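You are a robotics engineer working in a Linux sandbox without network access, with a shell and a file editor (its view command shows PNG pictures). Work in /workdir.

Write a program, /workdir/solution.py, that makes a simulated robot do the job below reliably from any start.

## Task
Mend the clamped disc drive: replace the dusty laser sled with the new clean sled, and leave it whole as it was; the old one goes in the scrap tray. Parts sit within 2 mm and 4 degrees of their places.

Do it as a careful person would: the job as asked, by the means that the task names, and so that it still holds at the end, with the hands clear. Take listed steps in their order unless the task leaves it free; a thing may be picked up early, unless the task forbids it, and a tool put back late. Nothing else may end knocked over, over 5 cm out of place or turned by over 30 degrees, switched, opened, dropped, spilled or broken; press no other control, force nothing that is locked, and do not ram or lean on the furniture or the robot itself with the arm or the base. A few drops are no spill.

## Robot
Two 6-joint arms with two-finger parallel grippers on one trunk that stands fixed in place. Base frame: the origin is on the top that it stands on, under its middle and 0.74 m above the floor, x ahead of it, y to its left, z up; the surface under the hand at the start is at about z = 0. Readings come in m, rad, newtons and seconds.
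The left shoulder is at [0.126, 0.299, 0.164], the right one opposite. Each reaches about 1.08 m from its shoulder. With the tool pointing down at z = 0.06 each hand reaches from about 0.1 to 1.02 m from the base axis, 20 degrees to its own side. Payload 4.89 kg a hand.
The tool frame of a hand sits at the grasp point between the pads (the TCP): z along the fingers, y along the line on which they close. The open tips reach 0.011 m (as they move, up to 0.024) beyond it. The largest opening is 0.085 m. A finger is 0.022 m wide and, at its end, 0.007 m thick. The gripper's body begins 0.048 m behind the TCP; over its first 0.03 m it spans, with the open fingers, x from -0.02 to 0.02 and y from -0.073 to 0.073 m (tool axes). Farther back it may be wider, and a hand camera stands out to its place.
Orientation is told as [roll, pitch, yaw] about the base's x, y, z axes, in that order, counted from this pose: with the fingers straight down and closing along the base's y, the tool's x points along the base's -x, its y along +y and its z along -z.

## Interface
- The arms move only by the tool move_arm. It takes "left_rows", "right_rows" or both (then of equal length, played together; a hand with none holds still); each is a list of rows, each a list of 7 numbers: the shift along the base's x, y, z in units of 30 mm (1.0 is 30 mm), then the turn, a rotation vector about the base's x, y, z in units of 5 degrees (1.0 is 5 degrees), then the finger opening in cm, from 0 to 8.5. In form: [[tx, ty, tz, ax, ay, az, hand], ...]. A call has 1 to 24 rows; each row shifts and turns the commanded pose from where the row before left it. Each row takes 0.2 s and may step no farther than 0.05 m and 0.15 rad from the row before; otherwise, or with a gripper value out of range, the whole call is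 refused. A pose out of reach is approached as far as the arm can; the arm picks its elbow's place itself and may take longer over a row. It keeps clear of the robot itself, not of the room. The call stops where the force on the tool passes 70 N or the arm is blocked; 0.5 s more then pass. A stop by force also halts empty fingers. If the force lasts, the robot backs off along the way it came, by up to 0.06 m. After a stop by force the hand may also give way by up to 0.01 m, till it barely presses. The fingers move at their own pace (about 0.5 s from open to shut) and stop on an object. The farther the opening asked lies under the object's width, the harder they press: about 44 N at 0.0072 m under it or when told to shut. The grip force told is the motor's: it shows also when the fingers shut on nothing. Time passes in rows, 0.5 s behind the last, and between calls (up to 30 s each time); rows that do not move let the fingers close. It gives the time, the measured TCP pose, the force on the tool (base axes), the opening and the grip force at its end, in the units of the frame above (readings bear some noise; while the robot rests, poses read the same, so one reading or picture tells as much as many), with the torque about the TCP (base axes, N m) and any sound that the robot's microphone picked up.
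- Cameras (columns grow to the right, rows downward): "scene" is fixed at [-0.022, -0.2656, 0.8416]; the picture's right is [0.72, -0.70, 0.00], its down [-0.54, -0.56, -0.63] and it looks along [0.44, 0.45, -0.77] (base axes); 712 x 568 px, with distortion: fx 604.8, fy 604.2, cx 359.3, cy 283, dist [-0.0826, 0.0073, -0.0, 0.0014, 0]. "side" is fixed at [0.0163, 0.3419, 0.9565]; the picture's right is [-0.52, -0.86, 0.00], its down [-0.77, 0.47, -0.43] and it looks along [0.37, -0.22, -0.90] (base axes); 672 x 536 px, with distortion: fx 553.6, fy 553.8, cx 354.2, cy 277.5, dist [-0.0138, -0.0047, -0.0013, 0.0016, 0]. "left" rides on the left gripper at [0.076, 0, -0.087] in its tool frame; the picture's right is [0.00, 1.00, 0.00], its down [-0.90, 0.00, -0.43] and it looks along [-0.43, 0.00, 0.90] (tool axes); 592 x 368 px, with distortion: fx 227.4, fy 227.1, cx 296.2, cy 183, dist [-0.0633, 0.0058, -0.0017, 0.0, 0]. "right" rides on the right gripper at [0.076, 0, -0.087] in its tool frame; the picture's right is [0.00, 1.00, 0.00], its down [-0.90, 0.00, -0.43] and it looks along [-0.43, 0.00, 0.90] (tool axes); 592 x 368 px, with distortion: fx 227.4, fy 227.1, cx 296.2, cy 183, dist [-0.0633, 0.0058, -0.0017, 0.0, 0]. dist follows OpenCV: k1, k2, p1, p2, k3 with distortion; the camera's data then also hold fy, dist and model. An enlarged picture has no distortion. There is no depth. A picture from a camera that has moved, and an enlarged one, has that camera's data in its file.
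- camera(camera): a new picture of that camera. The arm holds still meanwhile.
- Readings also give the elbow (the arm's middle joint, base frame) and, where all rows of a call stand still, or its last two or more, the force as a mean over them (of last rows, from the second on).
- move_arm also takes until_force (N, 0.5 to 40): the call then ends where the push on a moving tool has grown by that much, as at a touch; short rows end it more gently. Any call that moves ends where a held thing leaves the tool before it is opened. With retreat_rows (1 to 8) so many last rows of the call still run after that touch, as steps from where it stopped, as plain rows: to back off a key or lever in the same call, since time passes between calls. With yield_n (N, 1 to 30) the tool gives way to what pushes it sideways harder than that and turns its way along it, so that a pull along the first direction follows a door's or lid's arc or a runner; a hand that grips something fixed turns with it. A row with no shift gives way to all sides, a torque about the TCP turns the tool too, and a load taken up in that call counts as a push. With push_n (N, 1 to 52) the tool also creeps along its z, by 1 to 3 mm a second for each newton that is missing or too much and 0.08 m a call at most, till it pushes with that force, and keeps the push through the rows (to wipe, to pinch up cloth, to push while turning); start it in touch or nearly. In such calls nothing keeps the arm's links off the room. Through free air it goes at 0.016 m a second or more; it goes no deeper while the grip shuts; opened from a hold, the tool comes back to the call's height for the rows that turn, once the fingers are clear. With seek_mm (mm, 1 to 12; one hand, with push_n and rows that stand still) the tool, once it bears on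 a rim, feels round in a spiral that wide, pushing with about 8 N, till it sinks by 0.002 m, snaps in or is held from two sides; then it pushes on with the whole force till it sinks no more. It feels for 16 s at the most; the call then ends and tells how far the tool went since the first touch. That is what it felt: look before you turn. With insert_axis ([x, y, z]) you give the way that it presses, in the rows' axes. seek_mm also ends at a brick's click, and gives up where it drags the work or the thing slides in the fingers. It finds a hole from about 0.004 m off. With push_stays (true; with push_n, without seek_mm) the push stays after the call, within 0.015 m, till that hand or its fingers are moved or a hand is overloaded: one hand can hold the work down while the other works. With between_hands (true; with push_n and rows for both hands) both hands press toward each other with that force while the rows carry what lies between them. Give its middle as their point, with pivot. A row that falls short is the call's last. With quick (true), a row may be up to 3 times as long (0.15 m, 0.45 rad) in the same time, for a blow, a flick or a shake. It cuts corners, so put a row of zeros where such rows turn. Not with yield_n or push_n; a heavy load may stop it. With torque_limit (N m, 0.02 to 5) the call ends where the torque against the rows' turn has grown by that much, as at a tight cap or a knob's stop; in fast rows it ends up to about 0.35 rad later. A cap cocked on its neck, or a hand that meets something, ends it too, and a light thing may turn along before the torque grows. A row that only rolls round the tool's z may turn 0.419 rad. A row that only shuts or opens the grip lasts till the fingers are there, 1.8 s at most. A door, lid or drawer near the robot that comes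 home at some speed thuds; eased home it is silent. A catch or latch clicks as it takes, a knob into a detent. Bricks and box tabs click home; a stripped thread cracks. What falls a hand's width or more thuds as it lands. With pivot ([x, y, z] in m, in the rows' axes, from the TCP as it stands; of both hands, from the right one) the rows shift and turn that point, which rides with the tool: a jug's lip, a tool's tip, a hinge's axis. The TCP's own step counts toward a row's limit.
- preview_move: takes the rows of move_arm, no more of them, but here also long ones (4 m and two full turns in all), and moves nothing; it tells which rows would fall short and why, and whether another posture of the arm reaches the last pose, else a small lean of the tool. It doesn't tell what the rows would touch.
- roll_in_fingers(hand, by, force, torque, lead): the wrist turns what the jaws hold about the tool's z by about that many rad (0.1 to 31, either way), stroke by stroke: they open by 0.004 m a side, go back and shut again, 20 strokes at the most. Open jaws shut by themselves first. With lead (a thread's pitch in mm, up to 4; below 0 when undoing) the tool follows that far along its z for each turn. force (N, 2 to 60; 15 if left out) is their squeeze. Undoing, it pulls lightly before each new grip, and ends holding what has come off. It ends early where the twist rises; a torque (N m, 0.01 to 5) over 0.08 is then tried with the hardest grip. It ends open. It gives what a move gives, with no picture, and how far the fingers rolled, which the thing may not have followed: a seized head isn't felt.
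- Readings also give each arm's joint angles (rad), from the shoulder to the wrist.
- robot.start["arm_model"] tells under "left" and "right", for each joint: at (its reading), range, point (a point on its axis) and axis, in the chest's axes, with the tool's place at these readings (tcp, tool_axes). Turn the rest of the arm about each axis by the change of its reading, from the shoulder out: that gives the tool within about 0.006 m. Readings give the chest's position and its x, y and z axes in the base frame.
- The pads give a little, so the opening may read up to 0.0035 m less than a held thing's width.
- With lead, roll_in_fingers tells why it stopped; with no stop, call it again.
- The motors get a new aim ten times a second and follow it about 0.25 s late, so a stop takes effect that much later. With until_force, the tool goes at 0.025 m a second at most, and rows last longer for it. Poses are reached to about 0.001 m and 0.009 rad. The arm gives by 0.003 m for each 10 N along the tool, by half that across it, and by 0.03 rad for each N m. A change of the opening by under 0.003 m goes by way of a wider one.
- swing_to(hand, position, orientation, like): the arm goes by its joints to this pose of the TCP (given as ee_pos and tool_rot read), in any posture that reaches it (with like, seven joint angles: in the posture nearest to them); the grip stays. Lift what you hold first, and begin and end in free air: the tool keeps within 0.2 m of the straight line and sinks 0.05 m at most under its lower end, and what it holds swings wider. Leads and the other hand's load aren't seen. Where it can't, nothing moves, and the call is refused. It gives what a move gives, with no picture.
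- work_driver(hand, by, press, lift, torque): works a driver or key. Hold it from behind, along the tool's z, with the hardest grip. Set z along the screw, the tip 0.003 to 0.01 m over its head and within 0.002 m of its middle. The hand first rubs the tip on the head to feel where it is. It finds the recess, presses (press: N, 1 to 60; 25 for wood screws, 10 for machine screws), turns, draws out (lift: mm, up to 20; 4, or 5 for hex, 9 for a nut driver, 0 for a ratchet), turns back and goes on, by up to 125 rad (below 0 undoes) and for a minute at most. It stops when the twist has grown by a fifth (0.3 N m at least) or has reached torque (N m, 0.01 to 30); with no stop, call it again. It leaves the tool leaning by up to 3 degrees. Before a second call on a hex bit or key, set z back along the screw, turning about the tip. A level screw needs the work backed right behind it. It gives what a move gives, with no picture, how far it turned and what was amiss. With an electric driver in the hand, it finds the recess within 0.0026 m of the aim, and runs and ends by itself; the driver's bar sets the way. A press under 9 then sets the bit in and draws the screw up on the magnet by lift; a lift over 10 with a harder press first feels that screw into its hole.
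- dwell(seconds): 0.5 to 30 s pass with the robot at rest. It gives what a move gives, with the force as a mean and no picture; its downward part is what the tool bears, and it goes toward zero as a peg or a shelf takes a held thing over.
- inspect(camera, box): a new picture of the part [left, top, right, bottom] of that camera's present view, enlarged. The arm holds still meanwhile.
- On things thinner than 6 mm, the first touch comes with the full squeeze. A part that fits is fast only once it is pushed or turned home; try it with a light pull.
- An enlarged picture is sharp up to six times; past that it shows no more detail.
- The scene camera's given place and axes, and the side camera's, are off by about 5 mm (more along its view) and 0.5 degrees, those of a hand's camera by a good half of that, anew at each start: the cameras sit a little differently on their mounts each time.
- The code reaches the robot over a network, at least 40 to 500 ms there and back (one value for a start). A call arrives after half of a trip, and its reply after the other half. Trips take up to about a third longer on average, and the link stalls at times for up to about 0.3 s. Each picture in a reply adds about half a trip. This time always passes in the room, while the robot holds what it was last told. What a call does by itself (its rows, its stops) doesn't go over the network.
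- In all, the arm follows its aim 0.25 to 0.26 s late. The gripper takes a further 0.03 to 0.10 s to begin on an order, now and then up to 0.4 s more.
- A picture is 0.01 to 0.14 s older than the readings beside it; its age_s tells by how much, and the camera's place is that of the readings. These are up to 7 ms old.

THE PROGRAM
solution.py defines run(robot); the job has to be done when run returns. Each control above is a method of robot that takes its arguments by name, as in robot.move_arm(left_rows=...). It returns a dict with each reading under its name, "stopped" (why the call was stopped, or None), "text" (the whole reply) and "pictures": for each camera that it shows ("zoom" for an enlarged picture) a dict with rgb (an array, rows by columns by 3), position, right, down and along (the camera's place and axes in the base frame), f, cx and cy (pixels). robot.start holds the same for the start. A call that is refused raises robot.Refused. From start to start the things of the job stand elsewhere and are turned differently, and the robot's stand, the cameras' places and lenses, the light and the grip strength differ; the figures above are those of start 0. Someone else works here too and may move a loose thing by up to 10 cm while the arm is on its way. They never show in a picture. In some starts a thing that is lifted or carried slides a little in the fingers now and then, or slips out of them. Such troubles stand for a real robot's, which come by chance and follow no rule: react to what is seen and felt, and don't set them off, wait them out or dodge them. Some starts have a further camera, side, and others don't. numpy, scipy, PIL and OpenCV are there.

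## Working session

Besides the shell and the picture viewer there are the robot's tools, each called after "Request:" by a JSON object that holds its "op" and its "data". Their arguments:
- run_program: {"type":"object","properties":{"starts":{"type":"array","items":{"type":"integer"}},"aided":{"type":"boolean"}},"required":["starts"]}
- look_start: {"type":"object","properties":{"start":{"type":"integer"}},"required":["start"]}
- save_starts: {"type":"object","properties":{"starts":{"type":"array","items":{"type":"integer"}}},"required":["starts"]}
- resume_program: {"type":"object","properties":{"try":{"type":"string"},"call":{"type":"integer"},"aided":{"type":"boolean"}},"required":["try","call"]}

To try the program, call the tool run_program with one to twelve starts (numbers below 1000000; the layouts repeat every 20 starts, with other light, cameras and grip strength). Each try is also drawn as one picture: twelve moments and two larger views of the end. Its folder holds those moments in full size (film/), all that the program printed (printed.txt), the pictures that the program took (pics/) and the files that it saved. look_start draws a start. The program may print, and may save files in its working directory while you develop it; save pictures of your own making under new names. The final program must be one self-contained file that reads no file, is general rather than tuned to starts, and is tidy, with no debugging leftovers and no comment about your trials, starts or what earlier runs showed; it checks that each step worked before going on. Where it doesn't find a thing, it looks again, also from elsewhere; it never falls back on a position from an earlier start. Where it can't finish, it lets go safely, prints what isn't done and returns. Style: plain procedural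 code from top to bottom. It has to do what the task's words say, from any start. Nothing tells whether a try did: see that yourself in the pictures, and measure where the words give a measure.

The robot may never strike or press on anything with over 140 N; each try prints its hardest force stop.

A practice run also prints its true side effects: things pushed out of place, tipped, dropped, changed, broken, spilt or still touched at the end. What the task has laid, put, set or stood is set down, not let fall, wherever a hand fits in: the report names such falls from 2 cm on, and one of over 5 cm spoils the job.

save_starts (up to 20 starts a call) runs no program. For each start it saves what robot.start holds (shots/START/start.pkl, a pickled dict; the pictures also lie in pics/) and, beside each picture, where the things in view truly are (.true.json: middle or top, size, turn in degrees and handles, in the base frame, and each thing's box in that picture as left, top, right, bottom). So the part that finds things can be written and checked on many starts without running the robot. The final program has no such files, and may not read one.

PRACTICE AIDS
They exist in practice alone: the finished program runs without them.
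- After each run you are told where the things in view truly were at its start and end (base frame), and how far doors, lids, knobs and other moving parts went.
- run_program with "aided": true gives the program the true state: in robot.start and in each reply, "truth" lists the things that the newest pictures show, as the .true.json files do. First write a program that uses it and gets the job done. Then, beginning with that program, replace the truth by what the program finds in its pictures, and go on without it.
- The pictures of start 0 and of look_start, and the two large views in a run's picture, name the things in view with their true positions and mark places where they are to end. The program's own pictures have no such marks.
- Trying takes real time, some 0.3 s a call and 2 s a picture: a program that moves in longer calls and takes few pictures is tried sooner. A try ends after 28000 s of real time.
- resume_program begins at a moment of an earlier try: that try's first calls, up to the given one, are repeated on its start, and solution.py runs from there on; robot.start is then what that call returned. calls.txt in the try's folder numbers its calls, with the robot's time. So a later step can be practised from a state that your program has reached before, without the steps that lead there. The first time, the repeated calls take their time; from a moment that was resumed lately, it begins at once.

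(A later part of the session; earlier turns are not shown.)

Request:
{"op": "run_program", "data": {"starts": [7000,7021,7042,7063,7084,7105,7126,7147,7168,7189,7210,7231]}}

```text
start 7000: the program ran to its end; ended at 513 s after 458 calls; force stops 0; side effects: none; picture: runs/043_start7000/film.png
truly, at the start (base frame, m): clean sled middle [0.347, -0.157, 0.006], turned -115.0 degrees; taped drive lid middle [0.356, 0.172, 0.043], turned -90.0 degrees; drv scrap top [0.32, 0.345, 0.004], turned -90.0 degrees; leaflet middle [0.615, 0.044, 0.133], turned -91.0 degrees; scrap tray middle [0.32, 0.345, 0.013], turned -90.0 degrees
truly, at the end (base frame, m): clean sled middle [0.319, 0.172, 0.028], turned -90.0 degrees; taped drive lid middle [0.356, 0.172, 0.043], turned -90.0 degrees; dusty laser sled middle [0.32, 0.345, 0.007], turned -90.0 degrees; drv scrap top [0.32, 0.345, 0.004], turned -90.0 degrees; scrap tray middle [0.32, 0.345, 0.013], turned -90.0 degrees; fan motor middle [0.44, -0.544, 0.041], turned -90.0 degrees; heater coil middle [0.43, -0.645, 0.031], turned -90.0 degrees; intake grille middle [0.325, -0.56, 0.041], turned -90.0 degrees; lint filter middle [0.325, -0.61, 0.041], turned -90.0 degrees; nozzle grille middle [0.315, -0.66, 0.03], turned -90.0 degrees; leaflet middle [0.623, -0.88, 0.133], turned -90.0 degrees
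clean sled: the fingers met something on the way down
The clean sled sits 0.8 mm and 0.1 degrees from its place.
The deck plate sits 0.4 mm and 0.0 degrees from its place.
The lid sits 0.3 mm and 0.0 degrees from its place.
The drive is mended, and the dusty sled lies in the scrap tray.

start 7021: the program ran to its end; ended at 542 s after 469 calls; force stops 0; side effects: none; picture: runs/043_start7021/film.png
truly, at the start (base frame, m): clean sled middle [0.301, -0.122, 0.006], turned -91.0 degrees; taped drive lid middle [0.356, 0.222, 0.043], turned -90.0 degrees; drv scrap top [0.32, 0.395, 0.004], turned -90.0 degrees; scrap tray middle [0.32, 0.395, 0.013], turned -90.0 degrees; leaflet middle [0.616, 0.116, 0.133], turned -87.0 degrees
truly, at the end (base frame, m): clean sled middle [0.32, 0.222, 0.028], turned -90.0 degrees; taped drive lid middle [0.356, 0.222, 0.043], turned -90.0 degrees; dusty laser sled middle [0.32, 0.395, 0.007], turned -90.0 degrees; drv scrap top [0.32, 0.395, 0.004], turned -90.0 degrees; scrap tray middle [0.32, 0.395, 0.013], turned -90.0 degrees; fan motor middle [0.44, -0.494, 0.041], turned -90.0 degrees; heater coil middle [0.43, -0.595, 0.031], turned -90.0 degrees; lint filter middle [0.325, -0.56, 0.041], turned -90.0 degrees; intake grille middle [0.325, -0.51, 0.041], turned -90.0 degrees; nozzle grille middle [0.315, -0.61, 0.03], turned -90.0 degrees; leaflet middle [0.623, -0.83, 0.133], turned -90.0 degrees
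The clean sled sits 0.7 mm and 0.2 degrees from its place.
The deck plate sits 0.6 mm and 0.1 degrees from its place.
The lid sits 0.1 mm and 0.0 degrees from its place.
The drive is mended, and the dusty sled lies in the scrap tray.

start 7042: the program ran to its end; ended at 453 s after 423 calls; force stops 0; side effects: none; picture: runs/043_start7042/film.png
truly, at the start (base frame, m): clean sled middle [0.337, -0.106, 0.006], turned -92.0 degrees; taped drive lid middle [0.356, 0.222, 0.043], turned -90.0 degrees; drv scrap top [0.32, 0.395, 0.004], turned -90.0 degrees; leaflet middle [0.624, 0.121, 0.133], turned -91.0 degrees; scrap tray middle [0.32, 0.395, 0.013], turned -90.0 degrees
truly, at the end (base frame, m): clean sled middle [0.319, 0.221, 0.028], turned -90.0 degrees; taped drive lid middle [0.356, 0.222, 0.043], turned -90.0 degrees; dusty laser sled middle [0.32, 0.395, 0.007], turned -90.0 degrees; drv scrap top [0.32, 0.396, 0.004], turned -90.0 degrees; scrap tray middle [0.32, 0.396, 0.013], turned -90.0 degrees; fan motor middle [0.44, -0.494, 0.041], turned -90.0 degrees; heater coil middle [0.43, -0.595, 0.031], turned -90.0 degrees; lint filter middle [0.325, -0.56, 0.041], turned -90.0 degrees; intake grille middle [0.325, -0.51, 0.041], turned -90.0 degrees; nozzle grille middle [0.315, -0.61, 0.03], turned -90.0 degrees; leaflet middle [0.623, -0.83, 0.133], turned -90.0 degrees
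The clean sled sits 1.2 mm and 0.2 degrees from its place.
The deck plate sits 0.4 mm and 0.3 degrees from its place.
The lid sits 0.6 mm and 0.0 degrees from its place.
The drive is mended, and the dusty sled lies in the scrap tray.

start 7063: the program ran to its end; ended at 620 s after 556 calls; force stops 0; side effects: none; picture: runs/043_start7063/film.png
truly, at the start (base frame, m): clean sled middle [0.337, -0.107, 0.006], turned -107.0 degrees; taped drive lid middle [0.356, 0.222, 0.043], turned -90.0 degrees; drv scrap top [0.32, 0.395, 0.004], turned -90.0 degrees; leaflet middle [0.622, 0.128, 0.133], turned -92.0 degrees; scrap tray middle [0.32, 0.395, 0.013], turned -90.0 degrees
truly, at the end (base frame, m): clean sled middle [0.319, 0.222, 0.028], turned -90.0 degrees; deck plate middle [0.335, 0.222, 0.029], turned -90.0 degrees; taped drive lid middle [0.356, 0.222, 0.043], turned -90.0 degrees; dusty laser sled middle [0.32, 0.395, 0.007], turned -90.0 degrees; drv scrap top [0.32, 0.395, 0.004], turned -90.0 degrees; scrap tray middle [0.32, 0.395, 0.013], turned -90.0 degrees; fan motor middle [0.44, -0.494, 0.041], turned -90.0 degrees; heater coil middle [0.43, -0.595, 0.031], turned -90.0 degrees; lint filter middle [0.325, -0.56, 0.041], turned -90.0 degrees; intake grille middle [0.325, -0.51, 0.041], turned -90.0 degrees; nozzle grille middle [0.315, -0.61, 0.03], turned -90.0 degrees; leaflet middle [0.623, -0.83, 0.133], turned -90.0 degrees; leaflet middle [0.622, 0.128, 0.133], turned -92.0 degrees
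deck plate: it slipped out of the fingers
clean sled: it slipped out of the fingers
clean sled: the fingers met something on the way down
The clean sled sits 0.7 mm and 0.1 degrees from its place.
The deck plate sits 0.0 mm and 0.1 degrees from its place.
The lid sits 0.2 mm and 0.0 degrees from its place.
The drive is mended, and the dusty sled lies in the scrap tray.

start 7084: the program ran to its end; ended at 483 s after 389 calls; force stops 0; side effects: none; picture: runs/043_start7084/film.png
truly, at the start (base frame, m): clean sled middle [0.299, -0.097, 0.016], turned -92.0 degrees; taped drive lid middle [0.356, 0.222, 0.043], turned -90.0 degrees; drv scrap top [0.32, 0.395, 0.004], turned -90.0 degrees; leaflet middle [0.624, 0.127, 0.133], turned -91.0 degrees; scrap tray middle [0.32, 0.395, 0.013], turned -90.0 degrees
truly, at the end (base frame, m): clean sled middle [0.319, 0.222, 0.028], turned -90.0 degrees; taped drive lid middle [0.356, 0.222, 0.043], turned -90.0 degrees; dusty laser sled middle [0.32, 0.395, 0.007], turned -90.0 degrees; drv scrap top [0.32, 0.395, 0.004], turned -90.0 degrees; scrap tray middle [0.32, 0.395, 0.013], turned -90.0 degrees; fan motor middle [0.44, -0.494, 0.041], turned -90.0 degrees; heater coil middle [0.43, -0.595, 0.031], turned -90.0 degrees; lint filter middle [0.325, -0.56, 0.041], turned -90.0 degrees; intake grille middle [0.325, -0.51, 0.041], turned -90.0 degrees; nozzle grille middle [0.315, -0.61, 0.03], turned -90.0 degrees; leaflet middle [0.623, -0.83, 0.133], turned -90.0 degrees; leaflet middle [0.624, 0.127, 0.133], turned -91.0 degrees
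The clean sled sits 0.5 mm and 0.1 degrees from its place.
The deck plate sits 1.0 mm and 0.1 degrees from its place.
The lid sits 0.3 mm and 0.0 degrees from its place.
The drive is mended, and the dusty sled lies in the scrap tray.

start 7105: the program ran to its end; ended at 483 s after 393 calls; force stops 0; side effects: none; picture: runs/043_start7105/film.png
truly, at the start (base frame, m): clean sled middle [0.316, -0.042, 0.006], turned -71.0 degrees; taped drive lid middle [0.356, 0.322, 0.043], turned -90.0 degrees; drv scrap top [0.32, 0.495, 0.004], turned -90.0 degrees; scrap tray middle [0.32, 0.495, 0.013], turned -90.0 degrees; leaflet middle [0.625, 0.215, 0.133], turned -90.0 degrees
truly, at the end (base frame, m): clean sled middle [0.319, 0.321, 0.028], turned -90.0 degrees; taped drive lid middle [0.356, 0.322, 0.043], turned -90.0 degrees; dusty laser sled middle [0.32, 0.495, 0.007], turned -90.0 degrees; drv scrap top [0.32, 0.495, 0.004], turned -90.0 degrees; scrap tray middle [0.32, 0.495, 0.013], turned -90.0 degrees; heater coil middle [0.43, -0.495, 0.031], turned -90.0 degrees; lint filter middle [0.325, -0.46, 0.041], turned -90.0 degrees; fan motor middle [0.44, -0.394, 0.041], turned -90.0 degrees; nozzle grille middle [0.315, -0.51, 0.03], turned -90.0 degrees; leaflet middle [0.623, -0.73, 0.133], turned -90.0 degrees; intake grille middle [0.325, -0.41, 0.041], turned -90.0 degrees
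The clean sled sits 0.8 mm and 0.0 degrees from its place.
The deck plate sits 0.8 mm and 0.3 degrees from its place.
The lid sits 0.6 mm and 0.0 degrees from its place.
The drive is mended, and the dusty sled lies in the scrap tray.

start 7126: the program ran to its end; ended at 463 s after 403 calls; force stops 0; side effects: none; picture: runs/043_start7126/film.png
truly, at the start (base frame, m): clean sled middle [0.3, -0.09, 0.016], turned -90.0 degrees; taped drive lid middle [0.356, 0.222, 0.043], turned -90.0 degrees; drv scrap top [0.32, 0.395, 0.004], turned -90.0 degrees; leaflet middle [0.61, 0.103, 0.133], turned -88.0 degrees; scrap tray middle [0.32, 0.395, 0.013], turned -90.0 degrees
truly, at the end (base frame, m): clean sled middle [0.319, 0.221, 0.028], turned -90.0 degrees; deck plate middle [0.335, 0.221, 0.029], turned -90.0 degrees; taped drive lid middle [0.356, 0.222, 0.043], turned -90.0 degrees; dusty laser sled middle [0.32, 0.394, 0.007], turned -90.0 degrees; drv scrap top [0.32, 0.396, 0.004], turned -90.0 degrees; scrap tray middle [0.32, 0.396, 0.013], turned -90.0 degrees; fan motor middle [0.44, -0.494, 0.041], turned -90.0 degrees; heater coil middle [0.43, -0.595, 0.031], turned -90.0 degrees; lint filter middle [0.325, -0.56, 0.041], turned -90.0 degrees; intake grille middle [0.325, -0.51, 0.041], turned -90.0 degrees; nozzle grille middle [0.315, -0.61, 0.03], turned -90.0 degrees; leaflet middle [0.623, -0.83, 0.133], turned -90.0 degrees
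deck plate: it slipped out of the fingers
The clean sled sits 1.2 mm and 0.3 degrees from its place.
The deck plate sits 0.9 mm and 0.1 degrees from its place.
The lid sits 0.3 mm and 0.0 degrees from its place.
The drive is mended, and the dusty sled lies in the scrap tray.

start 7147: the program ran to its end; ended at 546 s after 452 calls; force stops 0; side effects: none; picture: runs/043_start7147/film.png
truly, at the start (base frame, m): clean sled middle [0.318, -0.136, 0.006], turned -115.0 degrees; taped drive lid middle [0.356, 0.222, 0.043], turned -90.0 degrees; drv scrap top [0.32, 0.395, 0.004], turned -90.0 degrees; leaflet middle [0.605, 0.122, 0.133], turned -84.0 degrees; scrap tray middle [0.32, 0.395, 0.013], turned -90.0 degrees
truly, at the end (base frame, m): clean sled middle [0.319, 0.222, 0.028], turned -90.0 degrees; deck plate middle [0.335, 0.221, 0.029], turned -90.0 degrees; taped drive lid middle [0.356, 0.222, 0.043], turned -90.0 degrees; dusty laser sled middle [0.32, 0.394, 0.007], turned -180.0 degrees; drv scrap top [0.32, 0.395, 0.004], turned -90.0 degrees; scrap tray middle [0.32, 0.395, 0.013], turned -90.0 degrees; fan motor middle [0.44, -0.494, 0.041], turned -90.0 degrees; heater coil middle [0.43, -0.595, 0.031], turned -90.0 degrees; lint filter middle [0.325, -0.56, 0.041], turned -90.0 degrees; intake grille middle [0.325, -0.51, 0.041], turned -90.0 degrees; nozzle grille middle [0.315, -0.61, 0.03], turned -90.0 degrees; leaflet middle [0.623, -0.83, 0.133], turned -90.0 degrees; leaflet middle [0.605, 0.122, 0.133], turned -84.0 degrees
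lid: it slipped out of the fingers
The clean sled sits 0.3 mm and 0.0 degrees from its place.
The deck plate sits 0.6 mm and 0.1 degrees from its place.
The lid sits 0.1 mm and 0.0 degrees from its place.
The drive is mended, and the dusty sled lies in the scrap tray.

start 7168: the program ran to its end; ended at 557 s after 459 calls; force stops 0; side effects: none; picture: runs/043_start7168/film.png
truly, at the start (base frame, m): clean sled middle [0.25, 0.06, 0.016], turned -90.0 degrees; taped drive lid middle [0.306, 0.372, 0.043], turned -90.0 degrees; drv scrap top [0.303, 0.198, 0.004], turned 67.0 degrees; leaflet middle [0.558, 0.246, 0.133], turned -84.0 degrees; scrap tray middle [0.303, 0.198, 0.013], turned 67.0 degrees; fan motor middle [0.39, -0.344, 0.041], turned -90.0 degrees
truly, at the end (base frame, m): clean sled middle [0.269, 0.371, 0.028], turned -90.0 degrees; taped drive lid middle [0.306, 0.372, 0.043], turned -90.0 degrees; dusty laser sled middle [0.303, 0.197, 0.007], turned -90.0 degrees; drv scrap top [0.303, 0.198, 0.004], turned 67.0 degrees; scrap tray middle [0.303, 0.198, 0.013], turned 67.0 degrees; leaflet middle [0.558, 0.246, 0.133], turned -84.0 degrees; leaflet middle [0.573, -0.68, 0.133], turned -90.0 degrees; heater coil middle [0.38, -0.445, 0.031], turned -90.0 degrees; fan motor middle [0.39, -0.344, 0.041], turned -90.0 degrees; nozzle grille middle [0.265, -0.46, 0.03], turned -90.0 degrees; lint filter middle [0.275, -0.41, 0.041], turned -90.0 degrees; intake grille middle [0.275, -0.36, 0.041], turned -90.0 degrees
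The clean sled sits 0.9 mm and 0.1 degrees from its place.
The deck plate sits 0.7 mm and 0.2 degrees from its place.
The lid sits 0.4 mm and 0.0 degrees from its place.
The drive is mended, and the dusty sled lies in the scrap tray.

start 7189: the program ran to its end; ended at 463 s after 395 calls; force stops 0; side effects: none; picture: runs/043_start7189/film.png
truly, at the start (base frame, m): clean sled middle [0.342, -0.141, 0.006], turned -80.0 degrees; taped drive lid middle [0.356, 0.222, 0.043], turned -90.0 degrees; drv scrap top [0.32, 0.395, 0.004], turned -90.0 degrees; leaflet middle [0.603, 0.057, 0.133], turned -85.0 degrees; scrap tray middle [0.32, 0.395, 0.013], turned -90.0 degrees
truly, at the end (base frame, m): clean sled middle [0.319, 0.222, 0.028], turned -90.0 degrees; taped drive lid middle [0.356, 0.222, 0.043], turned -90.0 degrees; dusty laser sled middle [0.32, 0.395, 0.007], turned -90.0 degrees; drv scrap top [0.32, 0.395, 0.004], turned -90.0 degrees; scrap tray middle [0.32, 0.395, 0.013], turned -90.0 degrees; fan motor middle [0.44, -0.494, 0.041], turned -90.0 degrees; heater coil middle [0.43, -0.595, 0.031], turned -90.0 degrees; lint filter middle [0.325, -0.56, 0.041], turned -90.0 degrees; intake grille middle [0.325, -0.51, 0.041], turned -90.0 degrees; nozzle grille middle [0.315, -0.61, 0.03], turned -90.0 degrees; leaflet middle [0.623, -0.83, 0.133], turned -90.0 degrees
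The clean sled sits 0.2 mm and 0.1 degrees from its place.
The deck plate sits 0.5 mm and 0.1 degrees from its place.
The lid sits 0.2 mm and 0.0 degrees from its place.
The drive is mended, and the dusty sled lies in the scrap tray.

start 7210: the program ran to its end; ended at 433 s after 393 calls; force stops 0; side effects: none; picture: runs/043_start7210/film.png
truly, at the start (base frame, m): clean sled middle [0.356, -0.18, 0.006], turned -87.0 degrees; taped drive lid middle [0.356, 0.172, 0.043], turned -90.0 degrees; drv scrap top [0.32, 0.345, 0.004], turned -90.0 degrees; leaflet middle [0.599, 0.042, 0.133], turned -83.0 degrees; scrap tray middle [0.32, 0.345, 0.013], turned -90.0 degrees
truly, at the end (base frame, m): clean sled middle [0.319, 0.172, 0.028], turned -90.0 degrees; taped drive lid middle [0.356, 0.172, 0.043], turned -90.0 degrees; dusty laser sled middle [0.32, 0.345, 0.007], turned -90.0 degrees; drv scrap top [0.32, 0.345, 0.004], turned -90.0 degrees; scrap tray middle [0.32, 0.345, 0.013], turned -90.0 degrees; fan motor middle [0.44, -0.544, 0.041], turned -90.0 degrees; heater coil middle [0.43, -0.645, 0.031], turned -90.0 degrees; intake grille middle [0.325, -0.56, 0.041], turned -90.0 degrees; lint filter middle [0.325, -0.61, 0.041], turned -90.0 degrees; nozzle grille middle [0.315, -0.66, 0.03], turned -90.0 degrees; leaflet middle [0.623, -0.88, 0.133], turned -90.0 degrees
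The clean sled sits 0.7 mm and 0.3 degrees from its place.
The deck plate sits 0.5 mm and 0.2 degrees from its place.
The lid sits 0.5 mm and 0.1 degrees from its place.
The drive is mended, and the dusty sled lies in the scrap tray.

start 7231: the program ran to its end; ended at 451 s after 414 calls; force stops 0; side effects: none; picture: runs/043_start7231/film.png
truly, at the start (base frame, m): clean sled middle [0.341, -0.119, 0.006], turned -120.0 degrees; taped drive lid middle [0.356, 0.222, 0.043], turned -90.0 degrees; drv scrap top [0.32, 0.395, 0.004], turned -90.0 degrees; scrap tray middle [0.32, 0.395, 0.013], turned -90.0 degrees; leaflet middle [0.608, 0.024, 0.133], turned -87.0 degrees
truly, at the end (base frame, m): clean sled middle [0.319, 0.222, 0.028], turned -90.0 degrees; taped drive lid middle [0.356, 0.222, 0.043], turned -90.0 degrees; dusty laser sled middle [0.32, 0.394, 0.007], turned -90.0 degrees; drv scrap top [0.32, 0.395, 0.004], turned -90.0 degrees; scrap tray middle [0.32, 0.395, 0.013], turned -90.0 degrees; fan motor middle [0.44, -0.494, 0.041], turned -90.0 degrees; heater coil middle [0.43, -0.595, 0.031], turned -90.0 degrees; lint filter middle [0.325, -0.56, 0.041], turned -90.0 degrees; intake grille middle [0.325, -0.51, 0.041], turned -90.0 degrees; nozzle grille middle [0.315, -0.61, 0.03], turned -90.0 degrees; leaflet middle [0.623, -0.83, 0.133], turned -90.0 degrees
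The clean sled sits 0.8 mm and 0.2 degrees from its place.
The deck plate sits 0.4 mm and 0.2 degrees from its place.
The lid sits 0.3 mm and 0.0 degrees from its place.
The drive is mended, and the dusty sled lies in the scrap tray.
```

Request:
{"op": "run_program", "data": {"starts": [7252,7273,7294,7315,7336,7357,7378,7399,7412,7428,7455,7474]}}

```text
start 7252: the program ran to its end; ended at 746 s after 519 calls; force stops 0; side effects: none; picture: runs/044_start7252/film.png
truly, at the start (base frame, m): clean sled middle [0.355, -0.097, 0.006], turned -86.0 degrees; taped drive lid middle [0.356, 0.222, 0.043], turned -90.0 degrees; drv scrap top [0.32, 0.395, 0.004], turned -90.0 degrees; leaflet middle [0.606, 0.103, 0.133], turned -85.0 degrees; scrap tray middle [0.32, 0.395, 0.013], turned -90.0 degrees
truly, at the end (base frame, m): clean sled middle [0.319, 0.222, 0.028], turned -90.0 degrees; deck plate middle [0.334, 0.221, 0.029], turned -90.0 degrees; taped drive lid middle [0.356, 0.222, 0.043], turned -90.0 degrees; dusty laser sled middle [0.32, 0.395, 0.007], turned -90.0 degrees; drv scrap top [0.32, 0.395, 0.004], turned -90.0 degrees; scrap tray middle [0.32, 0.395, 0.013], turned -90.0 degrees; fan motor middle [0.44, -0.494, 0.041], turned -90.0 degrees; heater coil middle [0.43, -0.595, 0.031], turned -90.0 degrees; lint filter middle [0.325, -0.56, 0.041], turned -90.0 degrees; intake grille middle [0.325, -0.51, 0.041], turned -90.0 degrees; nozzle grille middle [0.315, -0.61, 0.03], turned -90.0 degrees; leaflet middle [0.623, -0.83, 0.133], turned -90.0 degrees
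lid: it slipped out of the fingers
The clean sled sits 0.6 mm and 0.2 degrees from its place.
deck plate: it slipped out of the fingers
The clean sled sits 0.7 mm and 0.2 degrees from its place.
The deck plate sits 1.0 mm and 0.1 degrees from its place.
The lid sits 0.3 mm and 0.1 degrees from its place.
The drive is mended, and the dusty sled lies in the scrap tray.

start 7273: the program ran to its end; ended at 506 s after 420 calls; force stops 0; side effects: none; picture: runs/044_start7273/film.png
truly, at the start (base frame, m): clean sled middle [0.305, -0.141, 0.006], turned -85.0 degrees; taped drive lid middle [0.356, 0.222, 0.043], turned -90.0 degrees; drv scrap top [0.32, 0.395, 0.004], turned -90.0 degrees; leaflet middle [0.622, 0.112, 0.133], turned -88.0 degrees; scrap tray middle [0.32, 0.395, 0.013], turned -90.0 degrees
truly, at the end (base frame, m): clean sled middle [0.319, 0.222, 0.028], turned -90.0 degrees; taped drive lid middle [0.356, 0.222, 0.043], turned -90.0 degrees; dusty laser sled middle [0.32, 0.394, 0.007], turned -90.0 degrees; drv scrap top [0.32, 0.395, 0.004], turned -90.0 degrees; scrap tray middle [0.32, 0.395, 0.013], turned -90.0 degrees; fan motor middle [0.44, -0.494, 0.041], turned -90.0 degrees; heater coil middle [0.43, -0.595, 0.031], turned -90.0 degrees; lint filter middle [0.325, -0.56, 0.041], turned -90.0 degrees; intake grille middle [0.325, -0.51, 0.041], turned -90.0 degrees; nozzle grille middle [0.315, -0.61, 0.03], turned -90.0 degrees; leaflet middle [0.623, -0.83, 0.133], turned -90.0 degrees
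The clean sled sits 0.5 mm and 0.2 degrees from its place.
The deck plate sits 0.7 mm and 0.0 degrees from its place.
The lid sits 0.5 mm and 0.0 degrees from its place.
The drive is mended, and the dusty sled lies in the scrap tray.

start 7294: the program ran to its end; ended at 570 s after 423 calls; force stops 0; side effects: none; picture: runs/044_start7294/film.png
truly, at the start (base frame, m): clean sled middle [0.339, -0.01, 0.006], turned -84.0 degrees; taped drive lid middle [0.356, 0.322, 0.043], turned -90.0 degrees; drv scrap top [0.32, 0.495, 0.004], turned -90.0 degrees; leaflet middle [0.59, 0.181, 0.133], turned -81.0 degrees; scrap tray middle [0.32, 0.495, 0.013], turned -90.0 degrees
truly, at the end (base frame, m): clean sled middle [0.319, 0.321, 0.028], turned -90.0 degrees; taped drive lid middle [0.356, 0.322, 0.043], turned -90.0 degrees; dusty laser sled middle [0.319, 0.494, 0.007], turned -90.0 degrees; drv scrap top [0.32, 0.495, 0.004], turned -90.0 degrees; scrap tray middle [0.32, 0.495, 0.013], turned -90.0 degrees; heater coil middle [0.43, -0.495, 0.031], turned -90.0 degrees; lint filter middle [0.325, -0.46, 0.041], turned -90.0 degrees; fan motor middle [0.44, -0.394, 0.041], turned -90.0 degrees; nozzle grille middle [0.315, -0.51, 0.03], turned -90.0 degrees; leaflet middle [0.623, -0.73, 0.133], turned -90.0 degrees; intake grille middle [0.325, -0.41, 0.041], turned -90.0 degrees
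clean sled: it slipped out of the fingers
The clean sled sits 0.2 mm and 0.1 degrees from its place.
The deck plate sits 0.3 mm and 0.2 degrees from its place.
The lid sits 0.2 mm and 0.0 degrees from its place.
The drive is mended, and the dusty sled lies in the scrap tray.

start 7315: the program ran to its end; ended at 524 s after 450 calls; force stops 0; side effects: none; picture: runs/044_start7315/film.png
truly, at the start (base frame, m): clean sled middle [0.348, -0.146, 0.006], turned -104.0 degrees; taped drive lid middle [0.356, 0.172, 0.043], turned -90.0 degrees; drv scrap top [0.32, 0.345, 0.004], turned -90.0 degrees; leaflet middle [0.596, 0.074, 0.133], turned -82.0 degrees; scrap tray middle [0.32, 0.345, 0.013], turned -90.0 degrees
truly, at the end (base frame, m): clean sled middle [0.319, 0.172, 0.028], turned -90.0 degrees; taped drive lid middle [0.356, 0.172, 0.043], turned -90.0 degrees; dusty laser sled middle [0.32, 0.345, 0.007], turned -90.0 degrees; drv scrap top [0.32, 0.345, 0.004], turned -90.0 degrees; scrap tray middle [0.32, 0.345, 0.013], turned -90.0 degrees; fan motor middle [0.44, -0.544, 0.041], turned -90.0 degrees; heater coil middle [0.43, -0.645, 0.031], turned -90.0 degrees; intake grille middle [0.325, -0.56, 0.041], turned -90.0 degrees; lint filter middle [0.325, -0.61, 0.041], turned -90.0 degrees; nozzle grille middle [0.315, -0.66, 0.03], turned -90.0 degrees; leaflet middle [0.596, 0.074, 0.133], turned -82.0 degrees; leaflet middle [0.623, -0.88, 0.133], turned -90.0 degrees
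The clean sled sits 0.5 mm and 0.2 degrees from its place.
The deck plate sits 0.2 mm and 0.2 degrees from its place.
The lid sits 0.2 mm and 0.1 degrees from its place.
The drive is mended, and the dusty sled lies in the scrap tray.

start 7336: the program ran to its end; ended at 424 s after 366 calls; force stops 0; side effects: none; picture: runs/044_start7336/film.png
truly, at the start (base frame, m): clean sled middle [0.335, -0.031, 0.006], turned -72.0 degrees; taped drive lid middle [0.356, 0.322, 0.043], turned -90.0 degrees; drv scrap top [0.32, 0.495, 0.004], turned -90.0 degrees; leaflet middle [0.614, 0.22, 0.133], turned -90.0 degrees; scrap tray middle [0.32, 0.495, 0.013], turned -90.0 degrees
truly, at the end (base frame, m): clean sled middle [0.319, 0.322, 0.028], turned -90.0 degrees; taped drive lid middle [0.356, 0.322, 0.043], turned -90.0 degrees; dusty laser sled middle [0.32, 0.495, 0.007], turned -90.0 degrees; drv scrap top [0.321, 0.495, 0.004], turned -90.0 degrees; scrap tray middle [0.321, 0.495, 0.013], turned -90.0 degrees; heater coil middle [0.43, -0.495, 0.031], turned -90.0 degrees; lint filter middle [0.325, -0.46, 0.041], turned -90.0 degrees; fan motor middle [0.44, -0.394, 0.041], turned -90.0 degrees; nozzle grille middle [0.315, -0.51, 0.03], turned -90.0 degrees; leaflet middle [0.623, -0.73, 0.133], turned -90.0 degrees; intake grille middle [0.325, -0.41, 0.041], turned -90.0 degrees; leaflet middle [0.614, 0.22, 0.133], turned -90.0 degrees
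clean sled: the fingers met something on the way down
The clean sled sits 0.6 mm and 0.2 degrees from its place.
The deck plate sits 1.1 mm and 0.0 degrees from its place.
The lid sits 0.2 mm and 0.0 degrees from its place.
The drive is mended, and the dusty sled lies in the scrap tray.

start 7357: the program ran to its end; ended at 483 s after 427 calls; force stops 0; side effects: none; picture: runs/044_start7357/film.png
truly, at the start (base frame, m): clean sled middle [0.352, -0.108, 0.006], turned -97.0 degrees; taped drive lid middle [0.356, 0.222, 0.043], turned -90.0 degrees; drv scrap top [0.32, 0.395, 0.004], turned -90.0 degrees; leaflet middle [0.621, 0.067, 0.133], turned -88.0 degrees; scrap tray middle [0.32, 0.395, 0.013], turned -90.0 degrees
truly, at the end (base frame, m): clean sled middle [0.319, 0.222, 0.028], turned -91.0 degrees; taped drive lid middle [0.356, 0.222, 0.043], turned -90.0 degrees; dusty laser sled middle [0.32, 0.395, 0.007], turned -90.0 degrees; drv scrap top [0.32, 0.395, 0.004], turned -90.0 degrees; scrap tray middle [0.32, 0.395, 0.013], turned -90.0 degrees; fan motor middle [0.44, -0.494, 0.041], turned -90.0 degrees; heater coil middle [0.43, -0.595, 0.031], turned -90.0 degrees; lint filter middle [0.325, -0.56, 0.041], turned -90.0 degrees; intake grille middle [0.325, -0.51, 0.041], turned -90.0 degrees; nozzle grille middle [0.315, -0.61, 0.03], turned -90.0 degrees; leaflet middle [0.624, -0.83, 0.133], turned -90.0 degrees
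The clean sled sits 0.8 mm and 0.6 degrees from its place.
The deck plate sits 0.5 mm and 0.1 degrees from its place.
The lid sits 0.6 mm and 0.2 degrees from its place.
The drive is mended, and the dusty sled lies in the scrap tray.

start 7378: the program ran to its end; ended at 467 s after 439 calls; force stops 0; side effects: none; picture: runs/044_start7378/film.png
truly, at the start (base frame, m): clean sled middle [0.3, -0.09, 0.016], turned -90.0 degrees; taped drive lid middle [0.356, 0.222, 0.043], turned -90.0 degrees; drv scrap top [0.32, 0.395, 0.004], turned -90.0 degrees; leaflet middle [0.623, 0.125, 0.133], turned -89.0 degrees; scrap tray middle [0.32, 0.395, 0.013], turned -90.0 degrees
truly, at the end (base frame, m): clean sled middle [0.319, 0.222, 0.028], turned -90.0 degrees; taped drive lid middle [0.356, 0.222, 0.043], turned -90.0 degrees; dusty laser sled middle [0.321, 0.395, 0.007], turned -90.0 degrees; drv scrap top [0.321, 0.395, 0.004], turned -90.0 degrees; scrap tray middle [0.321, 0.395, 0.013], turned -90.0 degrees; fan motor middle [0.44, -0.494, 0.041], turned -90.0 degrees; heater coil middle [0.43, -0.595, 0.031], turned -90.0 degrees; lint filter middle [0.325, -0.56, 0.041], turned -90.0 degrees; intake grille middle [0.325, -0.51, 0.041], turned -90.0 degrees; nozzle grille middle [0.315, -0.61, 0.03], turned -90.0 degrees; leaflet middle [0.623, -0.83, 0.133], turned -90.0 degrees
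The clean sled sits 0.8 mm and 0.3 degrees from its place.
The deck plate sits 0.6 mm and 0.4 degrees from its place.
The lid sits 0.3 mm and 0.0 degrees from its place.
The drive is mended, and the dusty sled lies in the scrap tray.

start 7399: the program ran to its end; ended at 603 s after 440 calls; force stops 0; side effects: none; picture: runs/044_start7399/film.png
truly, at the start (base frame, m): clean sled middle [0.347, -0.075, 0.006], turned -80.0 degrees; taped drive lid middle [0.356, 0.272, 0.043], turned -90.0 degrees; drv scrap top [0.32, 0.445, 0.004], turned -90.0 degrees; leaflet middle [0.6, 0.169, 0.133], turned -85.0 degrees; scrap tray middle [0.32, 0.445, 0.013], turned -90.0 degrees
truly, at the end (base frame, m): clean sled middle [0.318, 0.272, 0.028], turned -90.0 degrees; taped drive lid middle [0.356, 0.272, 0.043], turned -90.0 degrees; dusty laser sled middle [0.32, 0.445, 0.007], turned -90.0 degrees; drv scrap top [0.32, 0.445, 0.004], turned -90.0 degrees; scrap tray middle [0.32, 0.445, 0.013], turned -90.0 degrees; heater coil middle [0.43, -0.545, 0.031], turned -90.0 degrees; fan motor middle [0.44, -0.444, 0.041], turned -90.0 degrees; lint filter middle [0.325, -0.51, 0.041], turned -90.0 degrees; nozzle grille middle [0.315, -0.56, 0.03], turned -90.0 degrees; intake grille middle [0.325, -0.46, 0.041], turned -90.0 degrees; leaflet middle [0.624, -0.78, 0.133], turned -90.0 degrees; leaflet middle [0.6, 0.169, 0.133], turned -85.0 degrees
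The clean sled sits 0.6 mm and 0.1 degrees from its place.
The deck plate sits 0.5 mm and 0.2 degrees from its place.
The lid sits 0.4 mm and 0.1 degrees from its place.
The drive is mended, and the dusty sled lies in the scrap tray.

start 7412: the program ran to its end; ended at 509 s after 420 calls; force stops 0; side effects: none; picture: runs/044_start7412/film.png
truly, at the start (base frame, m): clean sled middle [0.355, -0.096, 0.006], turned -86.0 degrees; taped drive lid middle [0.356, 0.222, 0.043], turned -90.0 degrees; drv scrap top [0.32, 0.395, 0.004], turned -90.0 degrees; leaflet middle [0.606, 0.103, 0.133], turned -85.0 degrees; scrap tray middle [0.32, 0.395, 0.013], turned -90.0 degrees
truly, at the end (base frame, m): clean sled middle [0.319, 0.222, 0.028], turned -90.0 degrees; taped drive lid middle [0.356, 0.222, 0.043], turned -90.0 degrees; dusty laser sled middle [0.319, 0.395, 0.007], turned -90.0 degrees; drv scrap top [0.32, 0.395, 0.004], turned -90.0 degrees; scrap tray middle [0.32, 0.395, 0.013], turned -90.0 degrees; fan motor middle [0.44, -0.494, 0.041], turned -90.0 degrees; heater coil middle [0.43, -0.595, 0.031], turned -90.0 degrees; lint filter middle [0.325, -0.56, 0.041], turned -90.0 degrees; intake grille middle [0.325, -0.51, 0.041], turned -90.0 degrees; nozzle grille middle [0.315, -0.61, 0.03], turned -90.0 degrees; leaflet middle [0.624, -0.83, 0.133], turned -90.0 degrees
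The clean sled sits 0.8 mm and 0.1 degrees from its place.
The deck plate sits 1.0 mm and 0.2 degrees from its place.
The lid sits 0.2 mm and 0.0 degrees from its place.
The drive is mended, and the dusty sled lies in the scrap tray.

start 7428: the program ran to its end; ended at 531 s after 442 calls; force stops 0; side effects: none; picture: runs/044_start7428/film.png
truly, at the start (base frame, m): clean sled middle [0.25, 0.06, 0.016], turned -90.0 degrees; taped drive lid middle [0.306, 0.372, 0.043], turned -90.0 degrees; drv scrap top [0.303, 0.198, 0.004], turned 67.0 degrees; leaflet middle [0.558, 0.246, 0.133], turned -84.0 degrees; scrap tray middle [0.303, 0.198, 0.013], turned 67.0 degrees
truly, at the end (base frame, m): clean sled middle [0.27, 0.372, 0.028], turned -90.0 degrees; taped drive lid middle [0.306, 0.372, 0.043], turned -90.0 degrees; dusty laser sled middle [0.304, 0.198, 0.007], turned -90.0 degrees; drv scrap top [0.303, 0.198, 0.004], turned 67.0 degrees; scrap tray middle [0.303, 0.198, 0.013], turned 67.0 degrees; leaflet middle [0.558, 0.246, 0.133], turned -84.0 degrees; leaflet middle [0.573, -0.68, 0.133], turned -90.0 degrees; heater coil middle [0.38, -0.445, 0.031], turned -90.0 degrees; fan motor middle [0.39, -0.344, 0.041], turned -90.0 degrees; nozzle grille middle [0.265, -0.46, 0.03], turned -90.0 degrees; lint filter middle [0.275, -0.41, 0.041], turned -90.0 degrees; intake grille middle [0.275, -0.36, 0.041], turned -90.0 degrees
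The clean sled sits 0.8 mm and 0.1 degrees from its place.
The deck plate sits 1.0 mm and 0.0 degrees from its place.
The lid sits 0.4 mm and 0.0 degrees from its place.
The drive is mended, and the dusty sled lies in the scrap tray.

start 7455: the program ran to its end; ended at 488 s after 411 calls; force stops 0; side effects: none; picture: runs/044_start7455/film.png
truly, at the start (base frame, m): clean sled middle [0.348, -0.146, 0.006], turned -104.0 degrees; taped drive lid middle [0.356, 0.172, 0.043], turned -90.0 degrees; drv scrap top [0.32, 0.345, 0.004], turned -90.0 degrees; leaflet middle [0.596, 0.074, 0.133], turned -82.0 degrees
truly, at the end (base frame, m): clean sled middle [0.319, 0.171, 0.028], turned -90.0 degrees; taped drive lid middle [0.356, 0.172, 0.043], turned -90.0 degrees; dusty laser sled middle [0.32, 0.344, 0.007], turned -90.0 degrees; drv scrap top [0.32, 0.345, 0.004], turned -90.0 degrees; scrap tray middle [0.32, 0.345, 0.013], turned -90.0 degrees; fan motor middle [0.44, -0.544, 0.041], turned -90.0 degrees; heater coil middle [0.43, -0.645, 0.031], turned -90.0 degrees; intake grille middle [0.325, -0.56, 0.041], turned -90.0 degrees; lint filter middle [0.325, -0.61, 0.041], turned -90.0 degrees; nozzle grille middle [0.315, -0.66, 0.03], turned -90.0 degrees; leaflet middle [0.596, 0.074, 0.133], turned -82.0 degrees; leaflet middle [0.623, -0.88, 0.133], turned -90.0 degrees
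The clean sled sits 0.3 mm and 0.4 degrees from its place.
The deck plate sits 0.2 mm and 0.1 degrees from its place.
The lid sits 0.1 mm and 0.0 degrees from its place.
The drive is mended, and the dusty sled lies in the scrap tray.

start 7474: the program ran to its end; ended at 506 s after 366 calls; force stops 0; side effects: none; picture: runs/044_start7474/film.png
truly, at the start (base frame, m): clean sled middle [0.339, -0.01, 0.006], turned -84.0 degrees; taped drive lid middle [0.356, 0.322, 0.043], turned -90.0 degrees; drv scrap top [0.32, 0.495, 0.004], turned -90.0 degrees; leaflet middle [0.59, 0.181, 0.133], turned -81.0 degrees; scrap tray middle [0.32, 0.495, 0.013], turned -90.0 degrees
truly, at the end (base frame, m): clean sled middle [0.319, 0.322, 0.028], turned -90.0 degrees; taped drive lid middle [0.356, 0.322, 0.043], turned -90.0 degrees; dusty laser sled middle [0.32, 0.495, 0.007], turned -90.0 degrees; drv scrap top [0.32, 0.495, 0.004], turned -90.0 degrees; scrap tray middle [0.32, 0.495, 0.013], turned -90.0 degrees; heater coil middle [0.43, -0.495, 0.031], turned -90.0 degrees; fan motor middle [0.44, -0.394, 0.041], turned -90.0 degrees; lint filter middle [0.325, -0.46, 0.041], turned -90.0 degrees; nozzle grille middle [0.315, -0.51, 0.03], turned -90.0 degrees; leaflet middle [0.623, -0.73, 0.133], turned -90.0 degrees; intake grille middle [0.325, -0.41, 0.041], turned -90.0 degrees
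The clean sled sits 0.4 mm and 0.0 degrees from its place.
The deck plate sits 0.6 mm and 0.1 degrees from its place.
The lid sits 0.5 mm and 0.0 degrees from its place.
The drive is mended, and the dusty sled lies in the scrap tray.
```

View /workdir/runs/043_start7063/film.png

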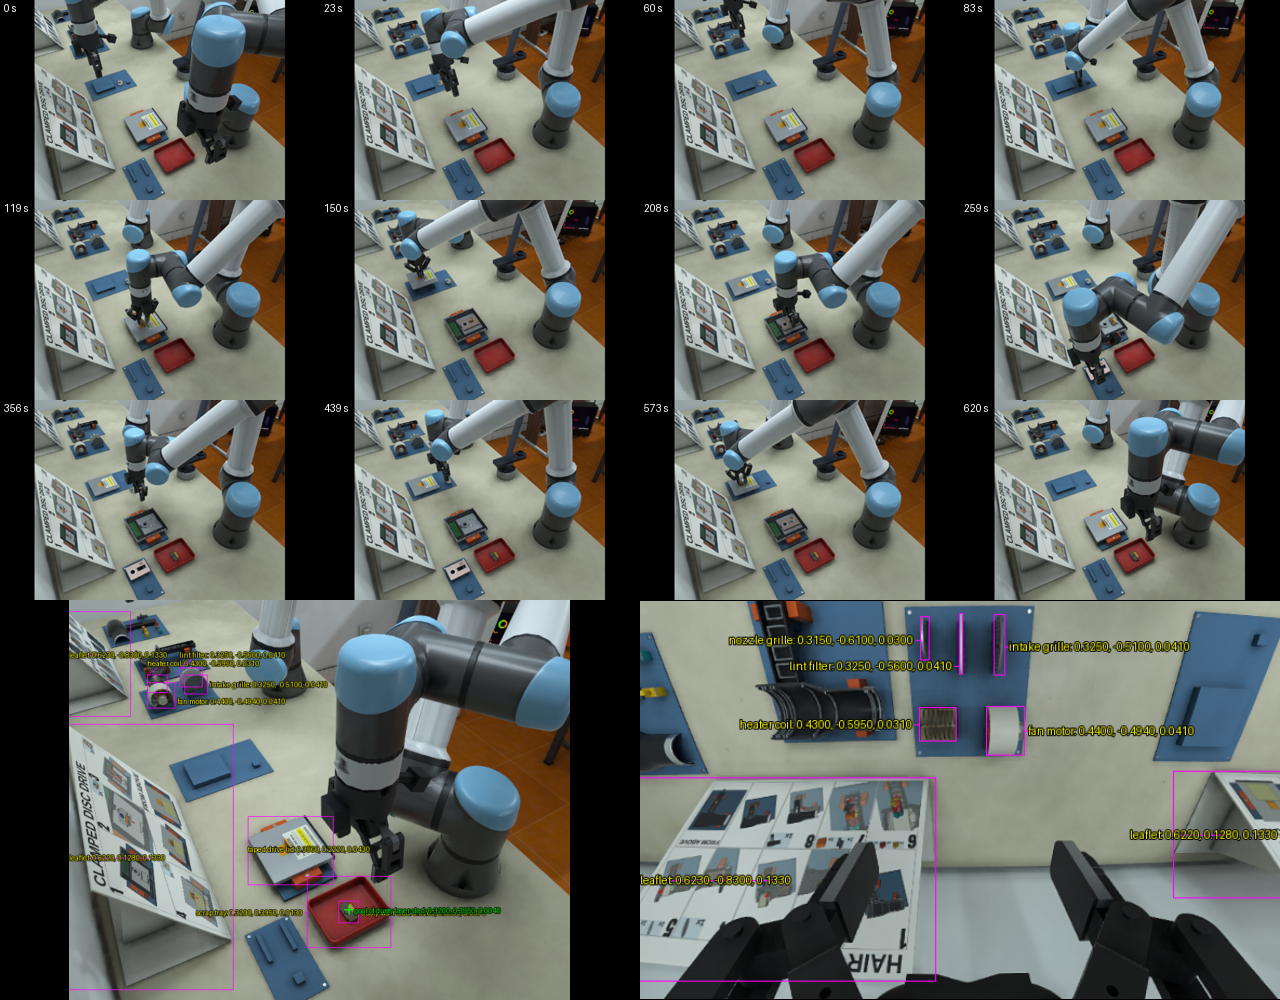

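```bash
cd /workdir && md5sum solution.py /tmp/final_b.py runs/044_start7474/solution.py runs/043_start7000/solution.py; grep -c "open(\|pickle\|truth\|DBG" solution.py; echo slips; grep -c "slipped" runs/04[34]_*/printed.txt | grep -v ":0"; echo other; grep -hv "sits\|mended\|slipped" runs/04[34]_*/printed.txt | sort | uniq -c; grep -l "is mended" runs/04[34]_*/printed.txt | wc -l
```

```text
5ffdb25c245599c939ed37980c924627  solution.py
5ffdb25c245599c939ed37980c924627  /tmp/final_b.py
5ffdb25c245599c939ed37980c924627  runs/044_start7474/solution.py
5ffdb25c245599c939ed37980c924627  runs/043_start7000/solution.py
0
slips
runs/043_start7063/printed.txt:2
runs/043_start7126/printed.txt:1
runs/043_start7147/printed.txt:1
runs/044_start7252/printed.txt:2
runs/044_start7294/printed.txt:1
other
      3 clean sled: the fingers met something on the way down
24
```

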